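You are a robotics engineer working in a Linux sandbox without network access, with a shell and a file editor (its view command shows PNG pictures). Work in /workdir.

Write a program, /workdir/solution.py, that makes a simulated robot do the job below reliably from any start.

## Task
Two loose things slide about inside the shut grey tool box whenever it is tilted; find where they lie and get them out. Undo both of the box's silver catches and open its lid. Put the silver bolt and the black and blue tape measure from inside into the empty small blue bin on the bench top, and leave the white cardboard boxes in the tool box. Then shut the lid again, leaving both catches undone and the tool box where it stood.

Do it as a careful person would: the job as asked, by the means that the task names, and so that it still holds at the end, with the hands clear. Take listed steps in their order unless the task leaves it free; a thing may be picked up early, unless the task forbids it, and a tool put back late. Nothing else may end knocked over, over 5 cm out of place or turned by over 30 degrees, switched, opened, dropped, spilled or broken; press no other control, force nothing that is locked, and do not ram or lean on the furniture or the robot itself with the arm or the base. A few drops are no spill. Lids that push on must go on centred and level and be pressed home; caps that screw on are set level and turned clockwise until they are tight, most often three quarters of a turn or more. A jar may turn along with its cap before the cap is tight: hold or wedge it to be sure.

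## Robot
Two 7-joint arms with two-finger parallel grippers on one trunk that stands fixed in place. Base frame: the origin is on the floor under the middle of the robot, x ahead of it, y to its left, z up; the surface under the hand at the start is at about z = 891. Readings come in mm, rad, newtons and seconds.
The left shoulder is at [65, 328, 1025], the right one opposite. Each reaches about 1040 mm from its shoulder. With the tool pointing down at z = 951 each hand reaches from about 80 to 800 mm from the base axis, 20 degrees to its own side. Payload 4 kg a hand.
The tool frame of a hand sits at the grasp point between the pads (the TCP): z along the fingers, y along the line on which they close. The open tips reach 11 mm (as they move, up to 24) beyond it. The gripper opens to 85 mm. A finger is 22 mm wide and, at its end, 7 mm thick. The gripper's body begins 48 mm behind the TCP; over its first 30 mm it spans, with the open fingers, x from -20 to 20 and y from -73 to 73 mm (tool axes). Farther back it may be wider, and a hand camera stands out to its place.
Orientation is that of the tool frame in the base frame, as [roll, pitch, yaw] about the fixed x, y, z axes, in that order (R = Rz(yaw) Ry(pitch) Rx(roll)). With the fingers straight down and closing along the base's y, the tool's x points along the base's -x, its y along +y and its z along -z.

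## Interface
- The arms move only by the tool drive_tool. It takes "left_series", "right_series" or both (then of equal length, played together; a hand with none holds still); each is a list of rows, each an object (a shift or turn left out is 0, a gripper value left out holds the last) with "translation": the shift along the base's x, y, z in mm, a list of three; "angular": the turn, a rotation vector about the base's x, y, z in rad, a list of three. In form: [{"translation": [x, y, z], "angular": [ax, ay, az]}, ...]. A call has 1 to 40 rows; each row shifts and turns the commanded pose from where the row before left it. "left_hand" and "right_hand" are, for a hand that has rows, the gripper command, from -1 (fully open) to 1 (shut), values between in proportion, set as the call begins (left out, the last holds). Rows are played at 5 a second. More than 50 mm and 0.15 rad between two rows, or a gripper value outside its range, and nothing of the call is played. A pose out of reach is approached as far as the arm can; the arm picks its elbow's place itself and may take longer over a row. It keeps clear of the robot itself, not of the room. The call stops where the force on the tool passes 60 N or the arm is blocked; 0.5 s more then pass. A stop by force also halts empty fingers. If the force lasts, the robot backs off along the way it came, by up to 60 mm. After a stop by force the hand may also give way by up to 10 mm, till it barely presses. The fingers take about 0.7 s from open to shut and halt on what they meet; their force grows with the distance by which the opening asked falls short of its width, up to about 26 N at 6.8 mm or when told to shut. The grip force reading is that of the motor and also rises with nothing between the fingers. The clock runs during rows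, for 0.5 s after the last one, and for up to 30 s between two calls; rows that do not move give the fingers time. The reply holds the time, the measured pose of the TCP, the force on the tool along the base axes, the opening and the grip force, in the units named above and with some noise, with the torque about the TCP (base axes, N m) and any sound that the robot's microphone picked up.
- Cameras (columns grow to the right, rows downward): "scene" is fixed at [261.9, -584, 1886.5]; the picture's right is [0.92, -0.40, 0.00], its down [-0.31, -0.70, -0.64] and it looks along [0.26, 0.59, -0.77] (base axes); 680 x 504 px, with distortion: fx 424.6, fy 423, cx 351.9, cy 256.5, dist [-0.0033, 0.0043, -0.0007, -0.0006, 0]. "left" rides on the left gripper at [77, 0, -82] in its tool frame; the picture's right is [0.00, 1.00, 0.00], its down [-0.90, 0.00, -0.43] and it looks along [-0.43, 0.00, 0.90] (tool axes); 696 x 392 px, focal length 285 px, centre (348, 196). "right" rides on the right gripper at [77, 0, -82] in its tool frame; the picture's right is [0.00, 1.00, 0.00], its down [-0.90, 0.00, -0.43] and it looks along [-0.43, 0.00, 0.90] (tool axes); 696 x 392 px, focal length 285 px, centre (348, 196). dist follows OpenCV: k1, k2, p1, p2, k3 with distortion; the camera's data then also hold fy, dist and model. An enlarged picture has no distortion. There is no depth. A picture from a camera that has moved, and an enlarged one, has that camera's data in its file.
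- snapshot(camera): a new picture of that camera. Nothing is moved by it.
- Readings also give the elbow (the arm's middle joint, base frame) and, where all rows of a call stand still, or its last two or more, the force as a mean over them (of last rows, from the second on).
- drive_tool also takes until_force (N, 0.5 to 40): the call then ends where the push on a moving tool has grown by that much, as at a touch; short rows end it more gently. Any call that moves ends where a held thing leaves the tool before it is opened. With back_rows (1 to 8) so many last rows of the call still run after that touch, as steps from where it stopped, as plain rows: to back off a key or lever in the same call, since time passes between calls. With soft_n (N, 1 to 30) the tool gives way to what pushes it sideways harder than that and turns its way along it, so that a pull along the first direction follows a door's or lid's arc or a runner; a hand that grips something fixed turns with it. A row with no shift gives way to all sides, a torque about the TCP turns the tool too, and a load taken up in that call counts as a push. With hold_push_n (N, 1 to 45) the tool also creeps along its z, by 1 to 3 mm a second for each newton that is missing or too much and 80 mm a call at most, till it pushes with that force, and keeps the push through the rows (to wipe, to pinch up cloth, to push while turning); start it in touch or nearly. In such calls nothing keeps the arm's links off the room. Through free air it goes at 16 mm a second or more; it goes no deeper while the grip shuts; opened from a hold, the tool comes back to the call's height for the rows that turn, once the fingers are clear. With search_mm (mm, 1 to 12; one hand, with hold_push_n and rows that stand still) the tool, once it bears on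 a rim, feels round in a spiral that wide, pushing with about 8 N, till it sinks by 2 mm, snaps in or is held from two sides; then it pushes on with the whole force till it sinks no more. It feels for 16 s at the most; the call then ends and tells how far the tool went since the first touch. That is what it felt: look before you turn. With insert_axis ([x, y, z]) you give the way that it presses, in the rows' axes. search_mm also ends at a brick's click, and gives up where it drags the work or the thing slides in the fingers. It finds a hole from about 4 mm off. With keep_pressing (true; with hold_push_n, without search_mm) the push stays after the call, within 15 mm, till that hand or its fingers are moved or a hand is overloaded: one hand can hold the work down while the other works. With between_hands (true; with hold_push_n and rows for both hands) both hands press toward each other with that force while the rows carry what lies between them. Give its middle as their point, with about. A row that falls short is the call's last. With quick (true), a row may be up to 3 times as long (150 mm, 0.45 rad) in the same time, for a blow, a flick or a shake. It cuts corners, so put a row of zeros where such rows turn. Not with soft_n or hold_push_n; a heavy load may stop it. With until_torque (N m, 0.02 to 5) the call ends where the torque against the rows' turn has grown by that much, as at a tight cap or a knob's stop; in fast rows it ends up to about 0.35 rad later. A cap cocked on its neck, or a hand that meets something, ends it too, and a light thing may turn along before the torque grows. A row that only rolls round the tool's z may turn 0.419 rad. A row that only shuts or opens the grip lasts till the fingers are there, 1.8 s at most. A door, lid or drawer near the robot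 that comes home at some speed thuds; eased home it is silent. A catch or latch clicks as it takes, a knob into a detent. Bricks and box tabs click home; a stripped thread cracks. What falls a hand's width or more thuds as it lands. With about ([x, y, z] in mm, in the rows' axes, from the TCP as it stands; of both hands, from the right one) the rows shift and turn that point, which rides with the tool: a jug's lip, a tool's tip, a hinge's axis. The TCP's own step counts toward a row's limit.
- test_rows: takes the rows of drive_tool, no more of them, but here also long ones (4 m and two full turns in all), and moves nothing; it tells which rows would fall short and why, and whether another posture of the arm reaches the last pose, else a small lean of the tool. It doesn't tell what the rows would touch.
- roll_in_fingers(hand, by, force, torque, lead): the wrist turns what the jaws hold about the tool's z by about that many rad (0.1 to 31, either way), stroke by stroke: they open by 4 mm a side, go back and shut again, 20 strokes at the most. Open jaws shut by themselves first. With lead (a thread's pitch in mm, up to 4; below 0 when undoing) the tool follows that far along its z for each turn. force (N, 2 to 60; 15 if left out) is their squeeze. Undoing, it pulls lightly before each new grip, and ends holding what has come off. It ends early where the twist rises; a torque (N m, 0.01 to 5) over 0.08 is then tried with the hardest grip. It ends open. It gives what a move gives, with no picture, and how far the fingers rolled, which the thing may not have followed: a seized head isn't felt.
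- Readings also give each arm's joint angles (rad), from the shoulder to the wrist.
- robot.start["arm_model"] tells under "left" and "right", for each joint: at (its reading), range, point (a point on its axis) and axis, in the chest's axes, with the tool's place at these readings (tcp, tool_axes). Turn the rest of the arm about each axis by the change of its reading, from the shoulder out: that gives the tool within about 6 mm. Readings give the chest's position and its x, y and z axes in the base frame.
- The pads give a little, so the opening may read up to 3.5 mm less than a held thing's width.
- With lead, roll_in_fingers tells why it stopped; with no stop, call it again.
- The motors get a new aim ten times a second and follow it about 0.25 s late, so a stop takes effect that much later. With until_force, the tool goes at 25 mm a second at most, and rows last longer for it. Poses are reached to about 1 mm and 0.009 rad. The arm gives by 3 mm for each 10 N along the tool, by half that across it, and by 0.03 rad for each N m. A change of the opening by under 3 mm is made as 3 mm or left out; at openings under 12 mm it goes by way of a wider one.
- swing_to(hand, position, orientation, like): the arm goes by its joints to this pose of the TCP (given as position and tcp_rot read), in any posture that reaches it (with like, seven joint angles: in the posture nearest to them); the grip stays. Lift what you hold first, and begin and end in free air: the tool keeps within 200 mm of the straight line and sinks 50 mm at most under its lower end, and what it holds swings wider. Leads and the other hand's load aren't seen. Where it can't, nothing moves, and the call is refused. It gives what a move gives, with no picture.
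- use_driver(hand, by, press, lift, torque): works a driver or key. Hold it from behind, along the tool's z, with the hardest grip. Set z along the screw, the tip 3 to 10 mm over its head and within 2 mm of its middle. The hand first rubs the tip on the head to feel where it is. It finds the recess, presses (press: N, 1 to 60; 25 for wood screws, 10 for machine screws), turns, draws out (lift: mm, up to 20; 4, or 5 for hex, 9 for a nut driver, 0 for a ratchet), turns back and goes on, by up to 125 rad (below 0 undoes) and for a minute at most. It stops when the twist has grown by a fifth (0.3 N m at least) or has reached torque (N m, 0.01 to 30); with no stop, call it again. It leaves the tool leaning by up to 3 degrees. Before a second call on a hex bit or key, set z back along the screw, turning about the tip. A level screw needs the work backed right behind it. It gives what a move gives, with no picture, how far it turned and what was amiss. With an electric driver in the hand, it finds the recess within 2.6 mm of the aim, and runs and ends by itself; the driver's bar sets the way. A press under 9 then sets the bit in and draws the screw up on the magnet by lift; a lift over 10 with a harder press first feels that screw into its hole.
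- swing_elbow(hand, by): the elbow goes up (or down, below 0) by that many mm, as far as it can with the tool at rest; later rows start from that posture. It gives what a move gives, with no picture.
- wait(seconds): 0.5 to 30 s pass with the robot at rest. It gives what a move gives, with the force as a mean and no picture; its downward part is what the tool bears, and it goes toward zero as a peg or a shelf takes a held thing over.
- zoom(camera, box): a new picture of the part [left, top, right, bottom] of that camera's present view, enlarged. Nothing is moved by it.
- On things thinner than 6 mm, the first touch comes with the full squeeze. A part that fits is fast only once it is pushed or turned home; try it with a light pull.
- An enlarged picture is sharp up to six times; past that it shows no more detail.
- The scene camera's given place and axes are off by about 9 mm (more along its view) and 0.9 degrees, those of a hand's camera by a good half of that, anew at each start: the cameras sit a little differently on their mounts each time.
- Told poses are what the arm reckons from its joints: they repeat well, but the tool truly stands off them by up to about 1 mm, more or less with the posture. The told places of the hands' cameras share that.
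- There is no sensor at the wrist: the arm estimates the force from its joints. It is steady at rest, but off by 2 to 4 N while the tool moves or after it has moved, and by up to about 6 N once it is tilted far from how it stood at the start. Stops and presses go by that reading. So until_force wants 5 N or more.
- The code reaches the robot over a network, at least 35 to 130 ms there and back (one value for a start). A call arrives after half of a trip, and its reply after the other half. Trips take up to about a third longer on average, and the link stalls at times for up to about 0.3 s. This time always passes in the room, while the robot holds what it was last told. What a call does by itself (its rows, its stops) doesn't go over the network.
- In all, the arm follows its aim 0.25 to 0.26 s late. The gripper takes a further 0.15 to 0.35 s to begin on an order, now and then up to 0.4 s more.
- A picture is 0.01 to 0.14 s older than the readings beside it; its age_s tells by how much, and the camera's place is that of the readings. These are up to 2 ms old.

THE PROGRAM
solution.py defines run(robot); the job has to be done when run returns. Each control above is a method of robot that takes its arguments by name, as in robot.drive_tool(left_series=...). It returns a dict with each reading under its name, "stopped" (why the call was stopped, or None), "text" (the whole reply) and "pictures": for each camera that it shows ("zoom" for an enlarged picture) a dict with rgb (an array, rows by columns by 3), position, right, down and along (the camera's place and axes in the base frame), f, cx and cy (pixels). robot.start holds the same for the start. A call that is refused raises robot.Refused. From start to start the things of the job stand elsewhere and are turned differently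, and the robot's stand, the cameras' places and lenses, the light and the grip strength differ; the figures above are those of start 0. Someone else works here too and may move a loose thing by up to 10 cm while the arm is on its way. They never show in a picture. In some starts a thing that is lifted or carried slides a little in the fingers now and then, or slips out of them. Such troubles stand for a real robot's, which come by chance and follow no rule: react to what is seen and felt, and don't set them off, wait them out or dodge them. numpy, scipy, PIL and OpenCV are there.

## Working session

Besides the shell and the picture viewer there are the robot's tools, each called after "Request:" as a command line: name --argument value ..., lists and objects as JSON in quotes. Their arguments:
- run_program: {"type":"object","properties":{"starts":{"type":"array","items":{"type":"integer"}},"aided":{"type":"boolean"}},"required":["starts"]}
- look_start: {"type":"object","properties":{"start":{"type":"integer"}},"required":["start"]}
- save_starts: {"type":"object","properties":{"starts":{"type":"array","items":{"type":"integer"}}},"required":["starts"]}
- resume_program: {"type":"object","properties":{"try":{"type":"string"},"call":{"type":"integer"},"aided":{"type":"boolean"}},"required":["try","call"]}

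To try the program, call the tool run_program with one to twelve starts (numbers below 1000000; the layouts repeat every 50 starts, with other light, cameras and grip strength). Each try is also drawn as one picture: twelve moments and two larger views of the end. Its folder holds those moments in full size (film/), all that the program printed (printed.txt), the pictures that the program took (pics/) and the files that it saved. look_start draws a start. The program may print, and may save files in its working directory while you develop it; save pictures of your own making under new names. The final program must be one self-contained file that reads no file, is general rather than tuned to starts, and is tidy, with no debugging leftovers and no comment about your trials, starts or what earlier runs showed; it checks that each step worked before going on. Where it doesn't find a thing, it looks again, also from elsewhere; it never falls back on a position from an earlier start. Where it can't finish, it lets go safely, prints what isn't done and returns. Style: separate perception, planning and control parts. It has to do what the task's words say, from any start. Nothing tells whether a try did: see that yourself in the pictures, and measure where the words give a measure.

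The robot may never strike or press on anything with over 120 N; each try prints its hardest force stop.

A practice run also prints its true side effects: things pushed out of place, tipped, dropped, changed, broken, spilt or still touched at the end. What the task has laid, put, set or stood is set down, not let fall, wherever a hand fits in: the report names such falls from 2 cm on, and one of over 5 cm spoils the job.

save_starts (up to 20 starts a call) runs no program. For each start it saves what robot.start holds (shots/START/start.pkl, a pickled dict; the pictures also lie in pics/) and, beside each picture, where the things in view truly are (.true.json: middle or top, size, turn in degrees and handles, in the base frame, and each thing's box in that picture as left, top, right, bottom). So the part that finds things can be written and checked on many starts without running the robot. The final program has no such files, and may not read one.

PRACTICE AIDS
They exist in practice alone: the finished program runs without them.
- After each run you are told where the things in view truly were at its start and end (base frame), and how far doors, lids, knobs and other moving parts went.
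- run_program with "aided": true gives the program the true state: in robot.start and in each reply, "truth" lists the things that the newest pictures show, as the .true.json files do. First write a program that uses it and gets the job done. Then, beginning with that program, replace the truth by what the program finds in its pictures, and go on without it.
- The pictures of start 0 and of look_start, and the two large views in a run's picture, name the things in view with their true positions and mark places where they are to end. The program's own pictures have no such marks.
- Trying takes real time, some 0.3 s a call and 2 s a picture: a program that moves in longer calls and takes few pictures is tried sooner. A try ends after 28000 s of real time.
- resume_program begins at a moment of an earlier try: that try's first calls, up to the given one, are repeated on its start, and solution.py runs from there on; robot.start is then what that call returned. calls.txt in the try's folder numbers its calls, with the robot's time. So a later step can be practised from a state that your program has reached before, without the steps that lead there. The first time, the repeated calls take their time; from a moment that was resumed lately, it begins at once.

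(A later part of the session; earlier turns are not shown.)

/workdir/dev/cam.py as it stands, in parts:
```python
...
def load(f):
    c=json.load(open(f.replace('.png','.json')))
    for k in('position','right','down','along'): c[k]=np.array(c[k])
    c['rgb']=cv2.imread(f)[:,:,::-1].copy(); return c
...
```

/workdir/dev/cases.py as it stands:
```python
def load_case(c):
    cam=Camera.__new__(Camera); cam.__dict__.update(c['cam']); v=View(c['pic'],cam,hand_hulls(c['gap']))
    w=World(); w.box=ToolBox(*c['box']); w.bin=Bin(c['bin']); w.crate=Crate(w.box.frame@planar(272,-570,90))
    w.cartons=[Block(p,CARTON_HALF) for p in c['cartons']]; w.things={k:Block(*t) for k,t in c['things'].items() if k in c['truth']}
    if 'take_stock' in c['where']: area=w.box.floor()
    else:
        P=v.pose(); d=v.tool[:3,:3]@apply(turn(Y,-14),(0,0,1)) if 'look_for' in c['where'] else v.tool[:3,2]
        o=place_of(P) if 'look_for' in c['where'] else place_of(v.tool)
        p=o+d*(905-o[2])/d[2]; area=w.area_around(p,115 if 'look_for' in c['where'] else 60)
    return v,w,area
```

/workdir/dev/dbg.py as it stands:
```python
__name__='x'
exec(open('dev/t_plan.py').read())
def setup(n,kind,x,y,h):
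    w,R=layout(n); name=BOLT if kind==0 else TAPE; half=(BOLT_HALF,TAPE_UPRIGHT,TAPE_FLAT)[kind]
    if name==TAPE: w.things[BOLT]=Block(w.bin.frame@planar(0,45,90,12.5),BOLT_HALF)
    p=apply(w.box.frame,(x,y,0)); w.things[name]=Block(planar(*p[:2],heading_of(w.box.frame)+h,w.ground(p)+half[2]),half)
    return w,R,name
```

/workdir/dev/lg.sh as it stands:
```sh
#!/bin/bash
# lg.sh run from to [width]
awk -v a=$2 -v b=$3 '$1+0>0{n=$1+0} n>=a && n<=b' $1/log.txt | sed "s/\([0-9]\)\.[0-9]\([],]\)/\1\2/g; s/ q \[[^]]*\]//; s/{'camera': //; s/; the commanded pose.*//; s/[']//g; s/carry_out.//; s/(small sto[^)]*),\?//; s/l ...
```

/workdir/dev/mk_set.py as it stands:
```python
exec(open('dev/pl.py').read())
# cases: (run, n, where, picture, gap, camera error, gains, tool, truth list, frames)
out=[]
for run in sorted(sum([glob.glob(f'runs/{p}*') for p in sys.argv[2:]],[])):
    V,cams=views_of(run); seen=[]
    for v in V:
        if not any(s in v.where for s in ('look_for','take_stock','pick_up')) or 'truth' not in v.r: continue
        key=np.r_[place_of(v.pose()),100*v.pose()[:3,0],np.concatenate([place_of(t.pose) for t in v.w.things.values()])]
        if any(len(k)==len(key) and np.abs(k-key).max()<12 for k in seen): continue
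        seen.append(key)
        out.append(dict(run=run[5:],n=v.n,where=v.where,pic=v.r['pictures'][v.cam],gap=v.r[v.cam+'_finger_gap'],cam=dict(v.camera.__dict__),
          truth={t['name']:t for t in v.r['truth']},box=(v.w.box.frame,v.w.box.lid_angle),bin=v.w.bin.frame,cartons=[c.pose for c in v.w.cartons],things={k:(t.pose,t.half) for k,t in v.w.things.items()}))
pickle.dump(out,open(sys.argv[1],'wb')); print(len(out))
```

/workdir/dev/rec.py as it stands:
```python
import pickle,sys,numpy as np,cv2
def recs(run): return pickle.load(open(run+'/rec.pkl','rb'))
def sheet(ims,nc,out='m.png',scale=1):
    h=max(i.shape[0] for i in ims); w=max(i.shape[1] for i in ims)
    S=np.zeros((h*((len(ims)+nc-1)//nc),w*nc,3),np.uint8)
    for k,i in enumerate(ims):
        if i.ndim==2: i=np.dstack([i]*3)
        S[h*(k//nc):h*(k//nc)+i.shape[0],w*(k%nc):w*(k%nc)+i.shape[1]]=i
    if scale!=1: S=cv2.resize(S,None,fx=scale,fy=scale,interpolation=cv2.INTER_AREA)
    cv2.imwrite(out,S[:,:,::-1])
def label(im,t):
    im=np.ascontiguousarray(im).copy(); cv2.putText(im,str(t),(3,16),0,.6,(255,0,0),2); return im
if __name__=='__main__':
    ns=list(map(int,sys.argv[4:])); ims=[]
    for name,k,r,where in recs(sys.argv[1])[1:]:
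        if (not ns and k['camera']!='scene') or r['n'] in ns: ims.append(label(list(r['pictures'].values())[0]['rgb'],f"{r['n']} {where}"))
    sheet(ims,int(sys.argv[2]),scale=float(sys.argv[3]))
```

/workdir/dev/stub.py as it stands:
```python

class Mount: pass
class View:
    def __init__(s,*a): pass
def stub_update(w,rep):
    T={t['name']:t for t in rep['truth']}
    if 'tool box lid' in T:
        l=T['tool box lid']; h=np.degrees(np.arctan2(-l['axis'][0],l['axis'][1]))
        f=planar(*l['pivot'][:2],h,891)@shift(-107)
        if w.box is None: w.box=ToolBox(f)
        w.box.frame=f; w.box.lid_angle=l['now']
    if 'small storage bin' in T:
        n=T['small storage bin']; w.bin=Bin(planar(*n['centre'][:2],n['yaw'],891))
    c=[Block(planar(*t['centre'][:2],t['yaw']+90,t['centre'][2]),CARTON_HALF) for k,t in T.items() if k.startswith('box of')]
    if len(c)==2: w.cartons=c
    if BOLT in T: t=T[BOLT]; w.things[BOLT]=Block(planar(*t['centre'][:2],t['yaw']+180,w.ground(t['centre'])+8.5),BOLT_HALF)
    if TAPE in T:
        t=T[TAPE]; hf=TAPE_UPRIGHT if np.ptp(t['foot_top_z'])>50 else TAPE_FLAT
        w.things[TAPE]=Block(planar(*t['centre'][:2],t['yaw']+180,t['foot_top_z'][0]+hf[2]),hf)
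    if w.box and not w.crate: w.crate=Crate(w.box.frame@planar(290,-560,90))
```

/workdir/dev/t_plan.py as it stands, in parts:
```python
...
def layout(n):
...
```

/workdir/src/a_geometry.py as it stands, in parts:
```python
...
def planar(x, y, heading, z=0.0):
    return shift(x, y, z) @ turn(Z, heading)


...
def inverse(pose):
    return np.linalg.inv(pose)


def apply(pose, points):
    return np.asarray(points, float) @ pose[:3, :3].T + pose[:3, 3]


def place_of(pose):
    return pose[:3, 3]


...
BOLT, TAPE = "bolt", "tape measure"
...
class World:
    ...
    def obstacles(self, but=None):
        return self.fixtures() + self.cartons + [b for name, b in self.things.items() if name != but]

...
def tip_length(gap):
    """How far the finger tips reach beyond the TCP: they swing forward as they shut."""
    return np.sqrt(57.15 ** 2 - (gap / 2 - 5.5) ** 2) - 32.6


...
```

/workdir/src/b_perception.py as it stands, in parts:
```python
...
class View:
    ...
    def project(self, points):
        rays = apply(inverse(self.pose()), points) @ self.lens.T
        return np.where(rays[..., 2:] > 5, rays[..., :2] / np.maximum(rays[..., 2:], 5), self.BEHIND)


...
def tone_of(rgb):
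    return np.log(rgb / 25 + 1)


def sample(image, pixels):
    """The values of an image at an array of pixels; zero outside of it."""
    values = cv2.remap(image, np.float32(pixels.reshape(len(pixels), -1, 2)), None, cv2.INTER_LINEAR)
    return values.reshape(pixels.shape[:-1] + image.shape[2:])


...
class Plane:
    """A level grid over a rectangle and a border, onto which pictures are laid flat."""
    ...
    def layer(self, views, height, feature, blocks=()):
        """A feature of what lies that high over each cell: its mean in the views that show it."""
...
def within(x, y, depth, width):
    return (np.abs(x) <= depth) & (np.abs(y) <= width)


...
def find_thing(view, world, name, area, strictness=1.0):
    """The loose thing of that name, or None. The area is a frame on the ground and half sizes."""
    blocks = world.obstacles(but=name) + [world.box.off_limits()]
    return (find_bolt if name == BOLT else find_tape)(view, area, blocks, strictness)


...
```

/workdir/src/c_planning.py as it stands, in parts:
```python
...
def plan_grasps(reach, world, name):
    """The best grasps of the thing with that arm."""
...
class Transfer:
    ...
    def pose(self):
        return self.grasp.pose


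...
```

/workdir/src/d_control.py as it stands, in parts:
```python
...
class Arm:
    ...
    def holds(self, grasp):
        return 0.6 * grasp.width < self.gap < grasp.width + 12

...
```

Request:
run_program --starts '[400,406,410,411,414,415,417,418,422,423]' --aided true

```text
start 400: the program ran to its end; ended at 372 s after 196 calls; force stops 0; side effects: none; picture: runs/022_start400/film.png
truly, at the start (base frame, mm): left tool box catch middle [534.0, 260.0, 1009.0], turned to 0.0 degrees (shut 0.0, open 80.0); right tool box catch middle [534.0, 40.0, 1009.0], turned to 0.0 degrees (shut 0.0, open 80.0); tool box lid middle [648.0, 150.0, 1057.0], turned to -0.0 degrees (shut 0.0, open 105.0); small storage bin middle [479.0, -338.0, 966.0], turned 177.0 degrees; tool box middle [653.0, 150.0, 954.0], turned -90.0 degrees
truly, at the end (base frame, mm): left tool box catch middle [519.0, 262.0, 979.0], turned to 80.0 degrees (shut 0.0, open 80.0); right tool box catch middle [519.0, 42.0, 979.0], turned to 80.0 degrees (shut 0.0, open 80.0); tool box lid middle [647.0, 151.0, 1057.0], turned to -0.0 degrees (shut 0.0, open 105.0); bolt middle [477.0, -384.0, 900.0], turned -92.0 degrees; small storage bin middle [479.0, -338.0, 966.0], turned 177.0 degrees; tape measure middle [480.0, -292.0, 928.0], turned -93.0 degrees
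truly, parts that move: left tool box catch turns from 0 (shut) to 80 (open) degrees: 0 at the start, 0 to 80 on the way, 80 at the end; right tool box catch turns from 0 (shut) to 80 (open) degrees: 0 at the start, 0 to 80 on the way, 80 at the end; tool box lid turns from 0 (shut) to 105 (open) degrees: -0 at the start, -0 to 105 on the way, -0 at the end
While trying to put the bolt into the bin: the bolt slipped out of the fingers.
While trying to put the bolt into the bin: the bolt slipped out of the fingers.
While trying to put the tape measure into the bin: the tape measure slipped out of the fingers.
All steps are done. The tool box stands 2 mm and 0 degrees from where it stood.

start 406: the program ran to its end; ended at 568 s after 267 calls; force stops 0; side effects: none; picture: runs/022_start406/film.png
truly, at the start (base frame, mm): left tool box catch middle [534.0, 260.0, 1009.0], turned to 0.0 degrees (shut 0.0, open 80.0); right tool box catch middle [534.0, 40.0, 1009.0], turned to 0.0 degrees (shut 0.0, open 80.0); tool box lid middle [648.0, 150.0, 1057.0], turned to -0.0 degrees (shut 0.0, open 105.0); small storage bin middle [478.0, -420.0, 966.0], turned 6.0 degrees; tool box middle [653.0, 150.0, 954.0], turned -90.0 degrees
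truly, at the end (base frame, mm): left tool box catch middle [519.0, 259.0, 979.0], turned to 80.0 degrees (shut 0.0, open 80.0); right tool box catch middle [519.0, 39.0, 979.0], turned to 80.0 degrees (shut 0.0, open 80.0); tool box lid middle [647.0, 150.0, 1057.0], turned to -0.0 degrees (shut 0.0, open 105.0); bolt middle [474.0, -371.0, 902.0], turned 112.0 degrees; small storage bin middle [478.0, -420.0, 966.0], turned 6.0 degrees; tape measure middle [482.0, -448.0, 911.0], turned -64.0 degrees
truly, parts that move: left tool box catch turns from 0 (shut) to 80 (open) degrees: 0 at the start, 0 to 80 on the way, 80 at the end; right tool box catch turns from 0 (shut) to 80 (open) degrees: 0 at the start, 0 to 80 on the way, 80 at the end; tool box lid turns from 0 (shut) to 105 (open) degrees: -0 at the start, -0 to 105 on the way, -0 at the end
While trying to put the bolt into the bin: the fingers did not get hold of the bolt.
While trying to put the bolt into the bin: the fingers did not get hold of the bolt.
While trying to put the bolt into the bin: the bolt slipped out of the fingers.
While trying to put the bolt into the bin: the bolt slipped out of the fingers.
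While trying to put the tape measure into the bin: the tape measure slipped out of the fingers.
All steps are done. The tool box stands 1 mm and 0 degrees from where it stood.

start 410: the program ran to its end; ended at 381 s after 192 calls; force stops 0; side effects: none; picture: runs/022_start410/film.png
truly, at the start (base frame, mm): left tool box catch middle [484.0, 310.0, 1009.0], turned to 0.0 degrees (shut 0.0, open 80.0); right tool box catch middle [484.0, 90.0, 1009.0], turned to 0.0 degrees (shut 0.0, open 80.0); tool box lid middle [598.0, 200.0, 1057.0], turned to -0.0 degrees (shut 0.0, open 105.0); small storage bin middle [429.0, -405.0, 966.0], turned -1.0 degrees; tool box middle [603.0, 200.0, 954.0], turned -90.0 degrees
truly, at the end (base frame, mm): left tool box catch middle [468.0, 310.0, 979.0], turned to 80.0 degrees (shut 0.0, open 80.0); right tool box catch middle [468.0, 90.0, 979.0], turned to 80.0 degrees (shut 0.0, open 80.0); tool box lid middle [597.0, 200.0, 1057.0], turned to -0.0 degrees (shut 0.0, open 105.0); bolt middle [429.0, -353.0, 904.0], turned 109.0 degrees; small storage bin middle [429.0, -405.0, 966.0], turned -1.0 degrees; tape measure middle [429.0, -434.0, 911.0], turned 108.0 degrees
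truly, parts that move: left tool box catch turns from 0 (shut) to 80 (open) degrees: 0 at the start, 0 to 80 on the way, 80 at the end; right tool box catch turns from 0 (shut) to 80 (open) degrees: 0 at the start, 0 to 80 on the way, 80 at the end; tool box lid turns from 0 (shut) to 105 (open) degrees: -0 at the start, -0 to 105 on the way, -0 at the end
While trying to put the bolt into the bin: the bolt slipped out of the fingers.
While trying to put the tape measure into the bin: the tape measure slipped out of the fingers.
All steps are done. The tool box stands 2 mm and 0 degrees from where it stood.

start 411: the program ran to its end; ended at 350 s after 171 calls; force stops 0; side effects: none; picture: runs/022_start411/film.png
truly, at the start (base frame, mm): left tool box catch middle [484.0, 360.0, 1009.0], turned to 0.0 degrees (shut 0.0, open 80.0); right tool box catch middle [484.0, 140.0, 1009.0], turned to 0.0 degrees (shut 0.0, open 80.0); tool box lid middle [598.0, 250.0, 1057.0], turned to -0.0 degrees (shut 0.0, open 105.0); small storage bin middle [406.0, -334.0, 966.0], turned -22.0 degrees
truly, at the end (base frame, mm): left tool box catch middle [468.0, 361.0, 979.0], turned to 80.0 degrees (shut 0.0, open 80.0); right tool box catch middle [468.0, 141.0, 979.0], turned to 80.0 degrees (shut 0.0, open 80.0); tool box lid middle [596.0, 251.0, 1057.0], turned to -0.0 degrees (shut 0.0, open 105.0); small storage bin middle [412.0, -336.0, 966.0], turned -23.0 degrees; tape measure middle [384.0, -405.0, 928.0], turned 66.0 degrees
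truly, parts that move: left tool box catch turns from 0 (shut) to 80 (open) degrees: 0 at the start, 0 to 80 on the way, 80 at the end; right tool box catch turns from 0 (shut) to 80 (open) degrees: 0 at the start, 0 to 80 on the way, 80 at the end; tool box lid turns from 0 (shut) to 105 (open) degrees: -0 at the start, -0 to 105 on the way, -0 at the end
While trying to put the bolt into the bin: the bolt slipped out of the fingers.
While trying to put the tape measure into the bin: the tape measure slipped out of the fingers.
All steps are done. The tool box stands 1 mm and 0 degrees from where it stood.

start 414: the program ran to its end; ended at 268 s after 147 calls; force stops 0; side effects: none; picture: runs/022_start414/film.png
truly, at the start (base frame, mm): left tool box catch middle [484.0, 360.0, 1009.0], turned to 0.0 degrees (shut 0.0, open 80.0); right tool box catch middle [484.0, 140.0, 1009.0], turned to 0.0 degrees (shut 0.0, open 80.0); tool box lid middle [598.0, 250.0, 1057.0], turned to -0.0 degrees (shut 0.0, open 105.0); small storage bin middle [425.0, -266.0, 966.0], turned 176.0 degrees
truly, at the end (base frame, mm): left tool box catch middle [470.0, 361.0, 979.0], turned to 80.0 degrees (shut 0.0, open 80.0); right tool box catch middle [470.0, 141.0, 979.0], turned to 80.0 degrees (shut 0.0, open 80.0); tool box lid middle [598.0, 251.0, 1057.0], turned to -0.0 degrees (shut 0.0, open 105.0); bolt middle [426.0, -227.0, 904.0], turned -95.0 degrees; small storage bin middle [425.0, -266.0, 966.0], turned 176.0 degrees; tape measure middle [422.0, -313.0, 928.0], turned -93.0 degrees
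truly, parts that move: left tool box catch turns from 0 (shut) to 80 (open) degrees: 0 at the start, 0 to 80 on the way, 80 at the end; right tool box catch turns from 0 (shut) to 80 (open) degrees: 0 at the start, 0 to 80 on the way, 80 at the end; tool box lid turns from 0 (shut) to 105 (open) degrees: -0 at the start, -0 to 105 on the way, -0 at the end
While trying to put the tape measure into the bin: the tape measure slipped out of the fingers.
All steps are done. The tool box stands 1 mm and 0 degrees from where it stood.

start 415: the program ran to its end; ended at 412 s after 200 calls; force stops 0; side effects: tote returns was pushed out of place; picture: runs/022_start415/film.png
truly, at the start (base frame, mm): left tool box catch middle [534.0, 360.0, 1009.0], turned to 0.0 degrees (shut 0.0, open 80.0); right tool box catch middle [534.0, 140.0, 1009.0], turned to 0.0 degrees (shut 0.0, open 80.0); tool box lid middle [648.0, 250.0, 1057.0], turned to -0.0 degrees (shut 0.0, open 105.0); small storage bin middle [448.0, -269.0, 966.0], turned -16.0 degrees; tool box middle [653.0, 250.0, 954.0], turned -90.0 degrees
truly, at the end (base frame, mm): left tool box catch middle [518.0, 363.0, 979.0], turned to 80.0 degrees (shut 0.0, open 80.0); right tool box catch middle [515.0, 143.0, 979.0], turned to 80.0 degrees (shut 0.0, open 80.0); tool box lid middle [645.0, 251.0, 1057.0], turned to -0.0 degrees (shut 0.0, open 105.0); bolt middle [386.0, -483.0, 904.0], turned -91.0 degrees; small storage bin middle [394.0, -423.0, 966.0], turned -17.0 degrees; tape measure middle [407.0, -379.0, 928.0], turned -87.0 degrees
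truly, parts that move: left tool box catch turns from 0 (shut) to 80 (open) degrees: 0 at the start, 0 to 80 on the way, 80 at the end; right tool box catch turns from 0 (shut) to 80 (open) degrees: 0 at the start, 0 to 80 on the way, 80 at the end; tool box lid turns from 0 (shut) to 105 (open) degrees: -0 at the start, -0 to 105 on the way, -0 at the end
While trying to put the bolt into the bin: the bolt slipped out of the fingers.
While trying to put the tape measure into the bin: the tape measure met something on its way down.
All steps are done. The tool box stands 3 mm and 1 degrees from where it stood.

start 417: the program ran to its end; ended at 354 s after 190 calls; force stops 0; side effects: none; picture: runs/022_start417/film.png
truly, at the start (base frame, mm): left tool box catch middle [434.0, 310.0, 1009.0], turned to 0.0 degrees (shut 0.0, open 80.0); right tool box catch middle [434.0, 90.0, 1009.0], turned to 0.0 degrees (shut 0.0, open 80.0); tool box lid middle [548.0, 200.0, 1057.0], turned to -0.0 degrees (shut 0.0, open 105.0); small storage bin middle [350.0, -217.0, 966.0], turned 166.0 degrees; tool box middle [553.0, 200.0, 954.0], turned -90.0 degrees
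truly, at the end (base frame, mm): left tool box catch middle [420.0, 311.0, 979.0], turned to 80.0 degrees (shut 0.0, open 80.0); right tool box catch middle [420.0, 91.0, 979.0], turned to 80.0 degrees (shut 0.0, open 80.0); tool box lid middle [549.0, 201.0, 1057.0], turned to -0.0 degrees (shut 0.0, open 105.0); bolt middle [365.0, -155.0, 900.0], turned -103.0 degrees; small storage bin middle [350.0, -217.0, 966.0], turned 166.0 degrees; tape measure middle [341.0, -261.0, 928.0], turned -124.0 degrees
truly, parts that move: left tool box catch turns from 0 (shut) to 80 (open) degrees: 0 at the start, 0 to 80 on the way, 80 at the end; right tool box catch turns from 0 (shut) to 80 (open) degrees: 0 at the start, 0 to 80 on the way, 80 at the end; tool box lid turns from 0 (shut) to 105 (open) degrees: -0 at the start, -0 to 105 on the way, -0 at the end
While trying to put the bolt into the bin: the bolt slipped out of the fingers.
While trying to put the tape measure into the bin: the tape measure slipped out of the fingers.
All steps are done. The tool box stands 1 mm and 1 degrees from where it stood.

start 418: the program ran to its end; ended at 276 s after 147 calls; force stops 0; side effects: none; picture: runs/022_start418/film.png
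truly, at the start (base frame, mm): left tool box catch middle [484.0, 310.0, 1009.0], turned to 0.0 degrees (shut 0.0, open 80.0); right tool box catch middle [484.0, 90.0, 1009.0], turned to 0.0 degrees (shut 0.0, open 80.0); tool box lid middle [598.0, 200.0, 1057.0], turned to -0.0 degrees (shut 0.0, open 105.0); small storage bin middle [416.0, -224.0, 966.0], turned 174.0 degrees; tool box middle [603.0, 200.0, 954.0], turned -90.0 degrees
truly, at the end (base frame, mm): left tool box catch middle [469.0, 311.0, 979.0], turned to 80.0 degrees (shut 0.0, open 80.0); right tool box catch middle [469.0, 91.0, 979.0], turned to 80.0 degrees (shut 0.0, open 80.0); tool box lid middle [597.0, 200.0, 1057.0], turned to -0.0 degrees (shut 0.0, open 105.0); small storage bin middle [416.0, -224.0, 966.0], turned 174.0 degrees; tape measure middle [413.0, -270.0, 928.0], turned -75.0 degrees
truly, parts that move: left tool box catch turns from 0 (shut) to 80 (open) degrees: 0 at the start, 0 to 80 on the way, 80 at the end; right tool box catch turns from 0 (shut) to 80 (open) degrees: 0 at the start, 0 to 80 on the way, 80 at the end; tool box lid turns from 0 (shut) to 105 (open) degrees: -0 at the start, -0 to 105 on the way, -0 at the end
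While trying to put the bolt into the bin: the bolt slipped out of the fingers.
All steps are done. The tool box stands 2 mm and 0 degrees from where it stood.

start 422: the program ran to its end; ended at 386 s after 182 calls; force stops 0; side effects: none; picture: runs/022_start422/film.png
truly, at the start (base frame, mm): left tool box catch middle [534.0, 310.0, 1009.0], turned to 0.0 degrees (shut 0.0, open 80.0); right tool box catch middle [534.0, 90.0, 1009.0], turned to 0.0 degrees (shut 0.0, open 80.0); tool box lid middle [648.0, 200.0, 1057.0], turned to -0.0 degrees (shut 0.0, open 105.0); small storage bin middle [461.0, -380.0, 966.0], turned 180.0 degrees; tool box middle [653.0, 200.0, 954.0], turned -90.0 degrees
truly, at the end (base frame, mm): left tool box catch middle [517.0, 311.0, 979.0], turned to 80.0 degrees (shut 0.0, open 80.0); right tool box catch middle [518.0, 91.0, 979.0], turned to 80.0 degrees (shut 0.0, open 80.0); tool box lid middle [646.0, 201.0, 1057.0], turned to -0.0 degrees (shut 0.0, open 105.0); bolt middle [462.0, -431.0, 904.0], turned 88.0 degrees; small storage bin middle [461.0, -380.0, 966.0], turned 180.0 degrees; tape measure middle [458.0, -342.0, 911.0], turned -66.0 degrees
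truly, parts that move: left tool box catch turns from 0 (shut) to 80 (open) degrees: 0 at the start, 0 to 80 on the way, 80 at the end; right tool box catch turns from 0 (shut) to 80 (open) degrees: 0 at the start, 0 to 80 on the way, 80 at the end; tool box lid turns from 0 (shut) to 105 (open) degrees: -0 at the start, -0 to 105 on the way, -0 at the end
While trying to put the bolt into the bin: the bolt slipped out of the fingers.
While trying to put the tape measure into the bin: the tape measure slipped out of the fingers.
All steps are done. The tool box stands 4 mm and 1 degrees from where it stood.

start 423: the program ran to its end; ended at 329 s after 164 calls; force stops 0; side effects: none; picture: runs/022_start423/film.png
truly, at the start (base frame, mm): left tool box catch middle [484.0, 310.0, 1009.0], turned to 0.0 degrees (shut 0.0, open 80.0); right tool box catch middle [484.0, 90.0, 1009.0], turned to 0.0 degrees (shut 0.0, open 80.0); tool box lid middle [598.0, 200.0, 1057.0], turned to -0.0 degrees (shut 0.0, open 105.0); small storage bin middle [404.0, -330.0, 966.0], turned -179.0 degrees; tool box middle [603.0, 200.0, 954.0], turned -90.0 degrees
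truly, at the end (base frame, mm): left tool box catch middle [469.0, 311.0, 979.0], turned to 80.0 degrees (shut 0.0, open 80.0); right tool box catch middle [469.0, 91.0, 979.0], turned to 80.0 degrees (shut 0.0, open 80.0); tool box lid middle [598.0, 201.0, 1057.0], turned to -0.0 degrees (shut 0.0, open 105.0); bolt middle [402.0, -282.0, 901.0], turned 95.0 degrees; small storage bin middle [404.0, -330.0, 966.0], turned -179.0 degrees; tape measure middle [406.0, -375.0, 928.0], turned 91.0 degrees
truly, parts that move: left tool box catch turns from 0 (shut) to 80 (open) degrees: 0 at the start, 0 to 80 on the way, 80 at the end; right tool box catch turns from 0 (shut) to 80 (open) degrees: 0 at the start, 0 to 80 on the way, 80 at the end; tool box lid turns from 0 (shut) to 105 (open) degrees: -0 at the start, -0 to 105 on the way, -0 at the end
While trying to put the bolt into the bin: the bolt slipped out of the fingers.
All steps are done. The tool box stands 1 mm and 0 degrees from where it stood.
```

```bash
cd /workdir && grep -c leant runs/022*/log.txt | tr '\n' ' '; echo; n=$(grep -n "pick_up/follow" runs/022_start415/log.txt | tail -4 | head -1 | cut -d: -f2 | cut -d' ' -f1); grep "small sto" runs/022_start415/log.txt | sed "s/ carry.*small sto//; s/).*//" | awk '{k=$2$3$4; if(k!=p)print; p=k}'; awk '$1+0>0{n=$1+0} n>=112 && n<=150' runs/022_start415/log.txt | sed "s/\([0-9]\)\.[0-9]\([],]\)/\1\2/g; s/ q \[[^]]*\]//; s/{'camera': //; s/; the commanded pose.*//; s/[']//g; s/carry_out.//; s/look_at.//; s/look.picture/PIC/;s/travel.follow/TRAVEL/" | cut -c1-220
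```

```text
runs/022_start400/log.txt:0 runs/022_start406/log.txt:0 runs/022_start410/log.txt:0 runs/022_start411/log.txt:0 runs/022_start414/log.txt:0 runs/022_start415/log.txt:0 runs/022_start417/log.txt:0 runs/022_start418/log.txt:0 runs/022_start422/log.txt:0 runs/022_start423/log.txt:0 
1', [448.0, -269.0, 966.0], -16.0, 0
119', [394.0, -423.0, 966.0], -17.0, 0
112 move/pick_up/follow l t 217.6 [651, 293, 936] F [2, 1, -0] gap 64.5 0.1 
113 move/pick_up/set_gap l t 218.9 [651, 293, 936] F [3, 1, 0] gap 31.9 24.7 
114 move/pick_up/follow l t 220.2 [651, 293, 982] F [2, 0, -3] gap 31.9 24.8 
INJECT tape measure 2 16 [651. 293. 982.]
115 move/pick_up/follow l t 221.4 [651, 293, 982] F [2, 0, -0] gap 40.5 0.0 
116 move/pick_up/follow l t 222.6 [651, 293, 982] F [2, 0, -1] gap 31.9 24.6 
118 move/set_down/hover/TRAVEL l t 228.8 [461, -239, 1103] F [0, 1, -4] gap 31.9 25.1 
119 move/set_down/PIC left} [(small sto, [394, -423, 966], -17, 0), (tape meas, [467, -247, 1051], -106, 9)]
track Bin 0.16 [ 449.2 -267] -17.0 0
track Bin 0.33 [ 446.3 -266] -21.9 0
121 move/set_down/inspect_bin/TRAVEL l t 231.7 [442, -201, 1229] F [2, 0, -5] gap 31.9 24.8 
122 move/set_down/inspect_bin/PIC left} [(bolt, [386, -483, 904], -91, 0), (small sto, [394, -423, 966], -17, 0), (tape meas, [444, -221, 1179], -106, 19)]
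track Bin 0.4 [ 451.3 -266] -15.6 0
track Bin 0.54 [ 441.9 -266] -17.5 0
track Bin 0.99 [ 392.5 -422] -17.6 0
124 move/set_down/hover/TRAVEL l t 236.2 [512, -145, 1100] F [0, 1, -2] gap 31.9 24.8 
125 move/set_down/follow l t 242.2 [512, -144, 978] F [0, 1, -1] gap 31.9 24.3 ["stopped in row 6 (left hand): the force on the tool changed by as much as was asked
126 move/set_down/follow l t 243.8 [507, -144, 1100] F [1, 1, -2] gap 31.9 24.7 
128 move/set_down/inspect_bin/TRAVEL l t 247.7 [374, -332, 1213] F [2, 1, -3] gap 31.9 24.7 
129 move/set_down/inspect_bin/PIC left} [(bolt, [386, -483, 904], -91, 0), (small sto, [394, -423, 966], -17, 0), (tape meas, [378, -357, 1166], -107, 27)]
track Bin 0.99 [ 393.3 -423. ] -17.1 0
131 move/set_down/hover/TRAVEL l t 251.7 [507, -144, 1100] F [1, 1, -2] gap 31.9 24.6 
132 move/set_down/follow l t 257.8 [508, -143, 978] F [0, 0, -1] gap 31.9 25.9 ["stopped in row 6 (left hand): the force on the tool changed by as much as was asked
133 move/set_down/follow l t 259.4 [507, -144, 1100] F [1, -0, -2] gap 31.9 24.5 
135 move/set_down/inspect_bin/TRAVEL l t 263.3 [375, -333, 1213] F [0, 1, -3] gap 31.9 24.9 
136 move/set_down/inspect_bin/PIC left} [(bolt, [386, -483, 904], -91, 0), (small sto, [394, -423, 966], -17, 0), (tape meas, [379, -359, 1167], -106, 28)]
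track Bin 0.99 [ 393.7 -423] -17.1 0
138 move/set_down/hover/TRAVEL l t 267.3 [507, -144, 1100] F [1, 0, -4] gap 31.9 24.5 
139 move/set_down/follow l t 273.3 [507, -145, 978] F [1, 2, -2] gap 31.9 25.1 ["stopped in row 6 (left hand): the force on the tool changed by as much as was asked
140 move/set_down/follow l t 275.1 [507, -144, 1100] F [1, 0, -3] gap 31.9 24.5 
141 let_go/set_down/follow l t 281.2 [507, -144, 978] F [1, 1, -1] gap 31.9 24.5 ["stopped in row 6 (left hand): the force on the tool changed by as much as was asked
142 let_go/set_down/follow l t 282.8 [507, -144, 1100] F [2, 0, -1] gap 31.9 24.5 
143 let_go/set_down/follow l t 289.0 [507, -144, 978] F [2, 1, -0] gap 31.9 24.9 ["stopped in row 6 (left hand): the force on the tool changed by as much as was asked
144 let_go/set_down/follow l t 290.6 [507, -144, 1100] F [0, 0, -3] gap 31.9 24.9 
145 let_go/set_down/follow l t 296.7 [507, -144, 978] F [2, -0, -1] gap 31.9 24.9 ["stopped in row 6 (left hand): the force on the tool changed by as much as was asked
146 let_go/set_down/follow l t 298.3 [508, -144, 1100] F [1, 1, -2] gap 31.9 24.7 
147 let_go/follow l t 304.4 [508, -144, 978] F [1, 2, -2] gap 31.9 24.8 ["stopped in row 5 (left hand): the force on the tool changed by as much as was asked
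148 let_go/release/set_gap l t 305.6 [508, -144, 978] F [1, 2, -1] gap 48.8 0.0 
150 is_in_bin/find/look_for/TRAVEL l t 307.9 [469, -106, 1106] F [1, 2, -1] gap 48.8 0.1 
```

```bash
cd /workdir && dev/lg.sh runs/022_start406 62 112 200 | grep -v "^track\|^tape\|unwind\|inspect_box/TRAVEL\|swing" | sed 's/, *(tape meas[^)]*)//'; grep "small sto" runs/022_start411/log.txt | sed "s/ carry.*small sto//; s/).*//" | awk '{k=$2$3$4; if(k!=p)print; p=k}'; grep -A1 INJECT runs/022_start411/log.txt | cut -c1-120
```

```text
66 move/look_for/TRAVEL r t 127.8 [582, 116, 1080] F [-0, -2, 0] gap 85.1 0.1 
67 move/look_for/PIC right} [(bolt, [650, 100, 904], -90, 0)]
bolt 1.13 [651. 102. 895.]
68 move/pick_up/set_gap r t 131.4 [583, 116, 1080] F [-0, -2, 0] gap 41.9 0.0 
70 move/pick_up/TRAVEL r t 134.5 [652, 82, 1063] F [-0, 0, -0] gap 41.9 0.1 
71 move/pick_up/TRAVEL r t 135.9 [651, 82, 992] F [0, -0, -0] gap 41.9 0.1 
72 move/pick_up/PIC right} [(bolt, [650, 100, 904], -90, 0)]
bolt 0.29 [631. 116. 895.]
74 move/pick_up/TRAVEL r t 139.7 [583, 116, 1081] F [-1, 0, -1] gap 41.9 0.1 
75 move/pick_up/PIC right} [(bolt, [650, 100, 904], -90, 0)]
bolt 1.16 [651. 100. 895.]
77 move/pick_up/TRAVEL r t 143.1 [652, 82, 1063] F [-1, -0, -0] gap 41.9 0.0 
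78 move/pick_up/TRAVEL r t 144.5 [651, 82, 992] F [-0, -1, 0] gap 41.9 0.1 
79 move/pick_up/follow r t 148.3 [651, 108, 921] F [0, -1, 0] gap 41.9 0.1 
80 move/pick_up/set_gap r t 150.2 [652, 108, 931] F [-1, -0, 7] gap 0.0 19.2 
81 move/pick_up/set_gap r t 152.2 [652, 108, 931] F [0, -1, -1] gap 41.9 0.0 
82 move/pick_up/follow r t 153.6 [650, 83, 983] F [0, -0, -1] gap 41.6 0.0 
88 is_in_bin/find/take_stock/inspect_box/PIC left} [(bolt, [653, 105, 904], -89, 0)]
bolt 0.92 [653. 103. 895.]
93 move/look_for/TRAVEL r t 195.7 [639, 38, 1081] F [-1, -0, 0] gap 41.6 0.0 
94 move/look_for/PIC right} [(bolt, [653, 105, 904], -89, 0)]
bolt 1.29 [652. 103. 895.]
95 move/pick_up/set_gap r t 198.1 [639, 38, 1082] F [-0, -0, -0] gap 41.6 0.1 
97 move/pick_up/TRAVEL r t 199.9 [651, 85, 1064] F [-0, -0, 0] gap 41.6 0.0 
98 move/pick_up/TRAVEL r t 201.3 [651, 85, 993] F [-0, -0, -0] gap 41.9 0.1 
99 move/pick_up/PIC right} [(bolt, [653, 105, 904], -89, 0)]
bolt 1.16 [653. 105. 895.]
100 move/pick_up/follow r t 205.4 [649, 111, 922] F [-0, -2, 0] gap 41.6 0.0 
101 move/pick_up/set_gap r t 207.0 [652, 111, 931] F [0, -1, 7] gap 0.0 18.8 
102 move/pick_up/set_gap r t 208.8 [652, 111, 931] F [-0, -1, -0] gap 41.9 0.1 
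103 move/pick_up/follow r t 210.2 [650, 85, 984] F [0, 0, -0] gap 41.9 0.1 
109 is_in_bin/find/take_stock/inspect_box/PIC left} [(bolt, [652, 109, 904], -92, 0)]
bolt 0.95 [653. 106. 895.]
111 move/look_for/TRAVEL l t 241.5 [655, 161, 1084] F [-1, 0, 0] gap 85.1 0.0 
112 move/look_for/PIC left} [(bolt, [652, 109, 904], -92, 0)]
bolt 1.21 [652. 107. 895.]
1', [406.0, -334.0, 966.0], -22.0, 0
98', [412.0, -336.0, 966.0], -23.0, 0
INJECT bolt 11 16 [ 507.  218. 1089.]
73 carry_out/move/pick_up/follow l t 129.5 [507.2, 217.3, 1089.4] F [2.6, 0.5, -0.8] gap 18.4 0.1 q [-0.24, 0.34, -0.37,
--
INJECT tape measure 7 16 [ 600.  268. 1105.]
116 carry_out/move/pick_up/follow l t 225.4 [599.8, 268.4, 1105.8] F [1.5, 1.3, 0.1] gap 40.5 0.1 q [0.4, 0.65, 0.25, 0.
```

```bash
cd /workdir && grep "^\(79\|80\|81\|100\|101\) " runs/022_start406/log.txt; python3 - <<'E'
import glob,re,numpy as np
for f in sorted(glob.glob('runs/0[12]*/log.txt')):
    prev=None
    for l in open(f):
        m=re.match(r'(\d+) (\S+) ([lr]) t \S+ \[(.*?)\] F \[(.*?)\] gap (\S+) (\S+)',l)
        if not m: continue
        cur=(m[1],m[2],m[3],np.array(eval(m[4])),np.array(eval(m[5])),float(m[6]))
        if prev and prev[1].endswith('pick_up/follow') and cur[1].endswith('pick_up/set_gap') and cur[3][2]<935 and cur[5]<25 and prev[5]>25:
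            d=cur[3]-prev[3]
            if abs(d[2])>0.5 or not 9<cur[5]<10.5: print(f[5:-8],cur[0],cur[2],'z',prev[3][2],'d',d.round(1),'dF',(cur[4]-prev[4]).round(1),'gap',prev[5],cur[5])
            else: ok=globals().get('ok',0)+1
        prev=cur
print(ok)
E
export OMP_NUM_THREADS=1; python3 - <<'E'
exec(open('dev/dbg.py').read())
w,R=layout(6)
for g in plan_grasps(R[1],w,BOLT):
    c=apply(g.pose,[(x,0,tip_length(10)) for x in (-11,11)])
    print(round(g.cost),place_of(g.pose),g.pose[:3,2],c.ravel())
E
```

```text
79 carry_out/move/pick_up/follow r t 148.3 [651.2, 108.2, 921.8] F [0.4, -1.2, 0.6] gap 41.9 0.1 q [0.47, 1.07, -0.15, 0.55, -0.18, 1.36, -2.03] 
80 carry_out/move/pick_up/set_gap r t 150.2 [652.5, 108.7, 931.7] F [-1.1, -0.9, 7.3] gap 0.0 19.2 q [0.47, 1.06, -0.15, 0.55, -0.18, 1.36, -2.03] 
81 carry_out/move/pick_up/set_gap r t 152.2 [652.4, 108.5, 931.9] F [0.3, -1.7, -1.5] gap 41.9 0.0 q [0.47, 1.06, -0.15, 0.55, -0.18, 1.36, -2.03] 
100 carry_out/move/pick_up/follow r t 205.4 [649.9, 111.6, 922.7] F [-0.3, -2.6, 0.3] gap 41.6 0.0 q [0.51, 1.08, -0.01, 0.52, -0.3, 1.4, 1.14] 
101 carry_out/move/pick_up/set_gap r t 207.0 [652.6, 111.5, 931.7] F [0.8, -1.0, 7.8] gap 0.0 18.8 q [0.51, 1.07, -0.02, 0.51, -0.3, 1.4, 1.14] 
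012_start3 113 l z 916.7 d [0.1 0.3 0.6] dF [ 0.1  0.3 -0.1] gap 42.4 9.7
016_start20 88 r z 918.0 d [0.  0.  0.3] dF [ 0.  -0.1  0. ] gap 41.6 0.0
016_start89 71 r z 920.7 d [ 0.4 -0.1  1.3] dF [ 0.9 -0.2  2. ] gap 42.5 19.5
016_start89 89 r z 923.0 d [0.4 0.6 6.3] dF [0.4 0.3 4.2] gap 41.9 8.4
018_start210 76 r z 921.0 d [ 0.  -0.1  0.6] dF [0.3 0.2 0.2] gap 42.5 19.5
018_start210 101 l z 922.2 d [-0.3  0.1  0.8] dF [-1.1 -0.1  1.1] gap 78.4 20.5
018_start211 90 l z 919.2 d [0.3 0.1 0.8] dF [0.5 0.3 1.2] gap 42.0 10.1
021_start304 187 r z 924.9 d [ 0.  -0.1  0.7] dF [ 0.  -0.2  0.6] gap 54.4 9.7
021_start329 79 r z 925.6 d [-1.2  1.6 -0.8] dF [-0.9  1.4  1.7] gap 42.4 9.9
022_start406 80 r z 921.8 d [1.3 0.5 9.9] dF [-1.5  0.3  6.7] gap 41.9 0.0
022_start406 101 r z 922.7 d [ 2.7 -0.1  9. ] dF [1.1 1.6 7.5] gap 41.6 0.0
022_start406 144 r z 917.4 d [ 0.4 -0.1  1. ] dF [ 1.2 -0.3  1.8] gap 41.9 9.9
022_start410 80 r z 922.4 d [ 0.6 -0.1  2.1] dF [0.4 0.  2.3] gap 42.0 17.9
022_start415 88 l z 923.1 d [1.7 0.  3.5] dF [1.2 0.2 5.7] gap 78.3 17.6
022_start418 88 l z 921.8 d [0.1 0.2 0.6] dF [ 0.3 -0.4  0.2] gap 41.9 9.6
022_start422 94 r z 922.0 d [0.4 0.3 5. ] dF [-0.8 -1.   3.8] gap 42.3 9.5
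85
16 [650.   107.8  922.34] [ 0.    0.34 -0.94] [650.   105.86 895.51 650.   126.53 903.04]
18 [650.   107.8  922.34] [-0.    0.34 -0.94] [650.   126.53 903.04 650.   105.86 895.51]
18 [646.05 108.04 923.87] [ 0.17  0.17 -0.97] [650.58 101.47 898.19 649.92 123.14 901.95]
21 [646.05 108.04 923.87] [ 0.17  0.17 -0.97] [649.92 123.14 901.95 650.58 101.47 898.19]
24 [650.   107.8  922.34] [ 0.    0.34 -0.94] [650.   105.86 895.51 650.   126.53 903.04]
25 [646.05  99.04 923.87] [ 0.17  0.17 -0.97] [650.58  92.47 898.19 649.92 114.14 901.95]
26 [650.   107.8  922.34] [-0.    0.34 -0.94] [650.   126.53 903.04 650.   105.86 895.51]
26 [646.02 108.   924.08] [ 0.17  0.17 -0.97] [650.55 101.43 898.39 649.88 123.1  902.16]
```

```bash
cd /workdir && export OMP_NUM_THREADS=1 OPENBLAS_NUM_THREADS=1; python3 dev/mk_set.py dev/set22.pkl 021 022; cat > dev/bolts.py <<'E'
exec(open('dev/pl.py').read()); exec(open('dev/cases.py').read()); cv2.setNumThreads(1)
C=sum([pickle.load(open(f,'rb')) for f in ('dev/set.pkl','dev/set19.pkl','dev/set22.pkl')],[])
out=[]
for c in C:
    t=c['truth'].get(BOLT)
    if not t or 'look_for' not in c['where']: continue
    v,w,area=load_case(c); p=np.array(t['centre'])
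    if not within(*apply(inverse(area[0]),p)[:2],60,60): continue
    out.append(c)
pickle.dump(out,open('dev/setb.pkl','wb')); print(len(out),out[0]['truth'][BOLT])
rng=np.random.default_rng(0); tiles=[]
sel=[c for c in out if 'move/' in c['where']]
print(len(sel))
for i in rng.permutation(len(sel))[:48]:
    c=sel[i]; t=c['truth'][BOLT]; v,w,area=load_case(c)
    P=Plane(planar(*t['centre'][:2],t['yaw'],t['centre'][2]),45,22,0,0.45)
    im=sample(v.rgb,v.project(P.points)).transpose(1,0,2); im=(im*110/np.median(im)).clip(0,255).astype(np.uint8).copy()
    for x in (-29,0,29): cv2.line(im,(int((45+x)/.45),0),(int((45+x)/.45),8),(255,0,0))
    tiles.append(im)
im=np.vstack([np.hstack(tiles[i:i+6]) for i in range(0,48,6)]); cv2.imwrite('m.png',im[...,::-1])
E
python3 dev/bolts.py
```

```text
242
139 {'name': 'bolt', 'centre': [672.0, 177.0, 904.0], 'size': [58.0, 20.0, 17.0], 'yaw': -45.0, 'tilt': 0, 'foot_top_z': [895.0, 912.0]}
79
```

View /workdir/m.png

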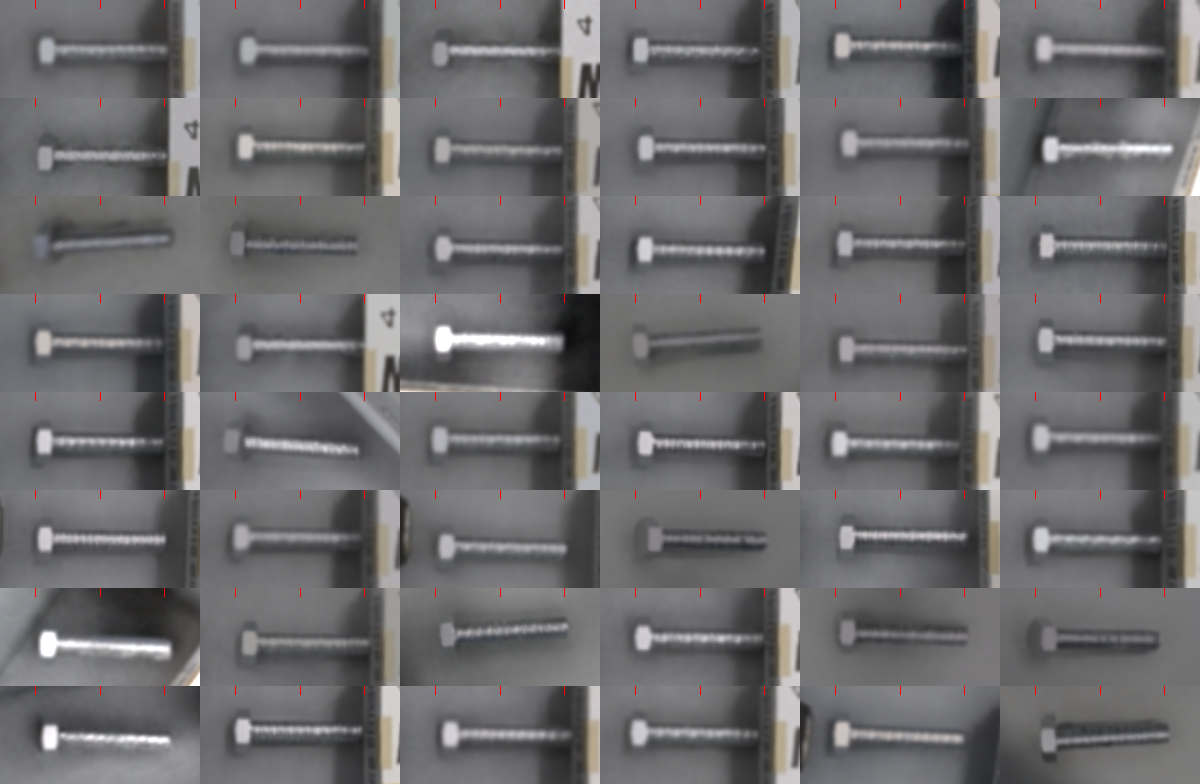

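```bash
cd /workdir && export OMP_NUM_THREADS=1 OPENBLAS_NUM_THREADS=1; cat > dev/t_head.py <<'E'
exec(open('dev/pl.py').read()); exec(open('dev/cases.py').read()); cv2.setNumThreads(1)
def ridges(rgb):
    tone, along = cv2.blur(tone_of(rgb[..., 0]), (1, 3)), np.ones((13, 1))
    return cv2.morphologyEx(tone, cv2.MORPH_CLOSE, along) - cv2.morphologyEx(tone, cv2.MORPH_OPEN, along)
def ridges2(rgb):
    tone = cv2.blur(tone_of(rgb[..., 0]), (1, 4))
    a,b=tone-np.roll(tone,7,0),tone-np.roll(tone,-7,0)
    return np.sqrt(np.maximum(a*b,0))
def ridges3(rgb):
    tone = cv2.blur(tone_of(rgb[..., 0]), (1, 4))
    a,b=tone-np.roll(tone,7,0),tone-np.roll(tone,-7,0)
    return np.maximum(np.minimum(a,b),0)
def head(view,pose,blocks,f):
    plane=Plane(pose,50,18,0,1.0); L=plane.layer([view],4,f,blocks); y=np.abs(np.arange(-18,18)); x=np.arange(-50,50)
    s=L[:,y<=7].mean(1)-L[:,y>=12].mean(1); s=np.convolve(s,np.ones(3)/3,'same'); s[np.abs(np.abs(x)-25)>12]=-1
    i=s.argmax(); return x[i],s[i],s[x*x[i]<0].max()
def one(c):
    v,w,area=load_case(c); t=c['truth'][BOLT]; b=find_thing(v,w,BOLT,area)
    if b is None: return None
    T=planar(*t['centre'][:2],t['yaw'],t['centre'][2]); e=inverse(T)@b.pose
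    if np.linalg.norm(e[:2,3])>30: return None
    o=[]
    for f in (ridges,ridges2,ridges3):
        x,s,s2=head(v,b.pose,w.obstacles(but=BOLT),f); o.append((apply(e,(x,0,0))[0]+25,s,s2))
    return c['run'][:3]+':'+c['run'][9:]+':'+str(c['n']),'move/' in c['where'],e[0,3],e[1,3],o,'box' if w.box.holds(T[:3,3]) else 'bin' if w.bin.holds(T[:3,3]) else 'bench'
import multiprocessing as mp
with mp.Pool(2) as P: R=[r for r in P.map(one,pickle.load(open('dev/setb.pkl','rb')),4) if r]
for where in ('box','bench','bin'):
    S=[r for r in R if r[5]==where]; q=[0,5,25,50,75,95,100]
    print(where,len(S),'along',np.percentile([r[2] for r in S],q),'across',np.percentile([r[3] for r in S],q))
    for k in range(3): print('  ',k,np.percentile([r[4][k][0] for r in S],q),'wrong end',sum(r[4][k][0]>25 for r in S),'score',np.percentile([r[4][k][1] for r in S],[0,10,50]))
for r in R:
    if r[5]!='bin' and (abs(r[4][2][0])>5 or abs(r[4][1][0])>5): print(r[0],r[1],r[5],round(r[2],1),np.array(r[4][1:]).ravel())
E
time python3 dev/t_head.py
```

```text
box 70 along [-9.73 -5.44 -3.9  -3.1  -1.47  1.1   3.03] across [-3.74 -1.71 -0.36  0.42  1.58  3.59  5.17]
   0 [-4.29 -2.9  -0.82  0.27  1.07  2.41  4.56] wrong end 0 score [0.14 0.2  0.36]
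   1 [-5.27 -3.18 -0.82  0.02  0.85  2.46  4.56] wrong end 0 score [0.12 0.2  0.39]
   2 [-16.69  -3.92  -0.86   0.02   0.91   2.46   4.56] wrong end 0 score [0.06 0.15 0.32]
bench 25 along [-3.96 -3.89 -2.38 -0.43  1.28  2.95  3.39] across [-2.79 -2.12 -0.62  0.22  0.93  2.02  2.45]
   0 [-2.96 -1.53  0.64  1.24  2.25  5.31  7.39] wrong end 0 score [0.1  0.12 0.21]
   1 [-2.96 -2.33  0.05  1.48  2.25  5.89  7.39] wrong end 0 score [0.11 0.15 0.24]
   2 [-2.96 -2.33 -0.27  1.28  1.8   4.33 52.91] wrong end 1 score [0.01 0.07 0.17]
bin 43 along [-3.65 -3.24 -2.1  -0.4   0.51  2.43  2.61] across [-2.72 -1.33 -0.68  0.33  1.32  2.36  3.72]
   0 [-6.66 -2.56 -0.55  0.59  1.25  2.2   2.53] wrong end 0 score [0.21 0.28 0.4 ]
   1 [-7.38 -3.05 -1.09  0.29  0.69  2.2   2.57] wrong end 0 score [0.27 0.36 0.46]
   2 [-3.1  -2.41 -0.77  0.41  0.74  2.2   2.57] wrong end 0 score [0.17 0.24 0.39]
015:89:81 True bench 1.9 [ 1.94  0.25  0.04 52.91  0.01  0.01]
015:89:97 True bench 3.4 [7.39 0.16 0.03 0.39 0.04 0.01]
016:20:96 True bench -3.6 [ 5.39  0.19  0.03 -0.6   0.07  0.02]
019:329:68 True box -6.3 [-5.27  0.14  0.03 -5.27  0.11  0.02]
019:329:75 True box -9.7 [ -0.71   0.18   0.   -16.69   0.06   0.  ]
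021:329:71 True box -5.3 [-4.29  0.15  0.03 -5.29  0.12  0.02]
022:417:81 True bench 1.0 [6.01 0.16 0.04 0.01 0.07 0.02]
real	0m34.194s
user	1m4.858s
sys	0m0.901s
```

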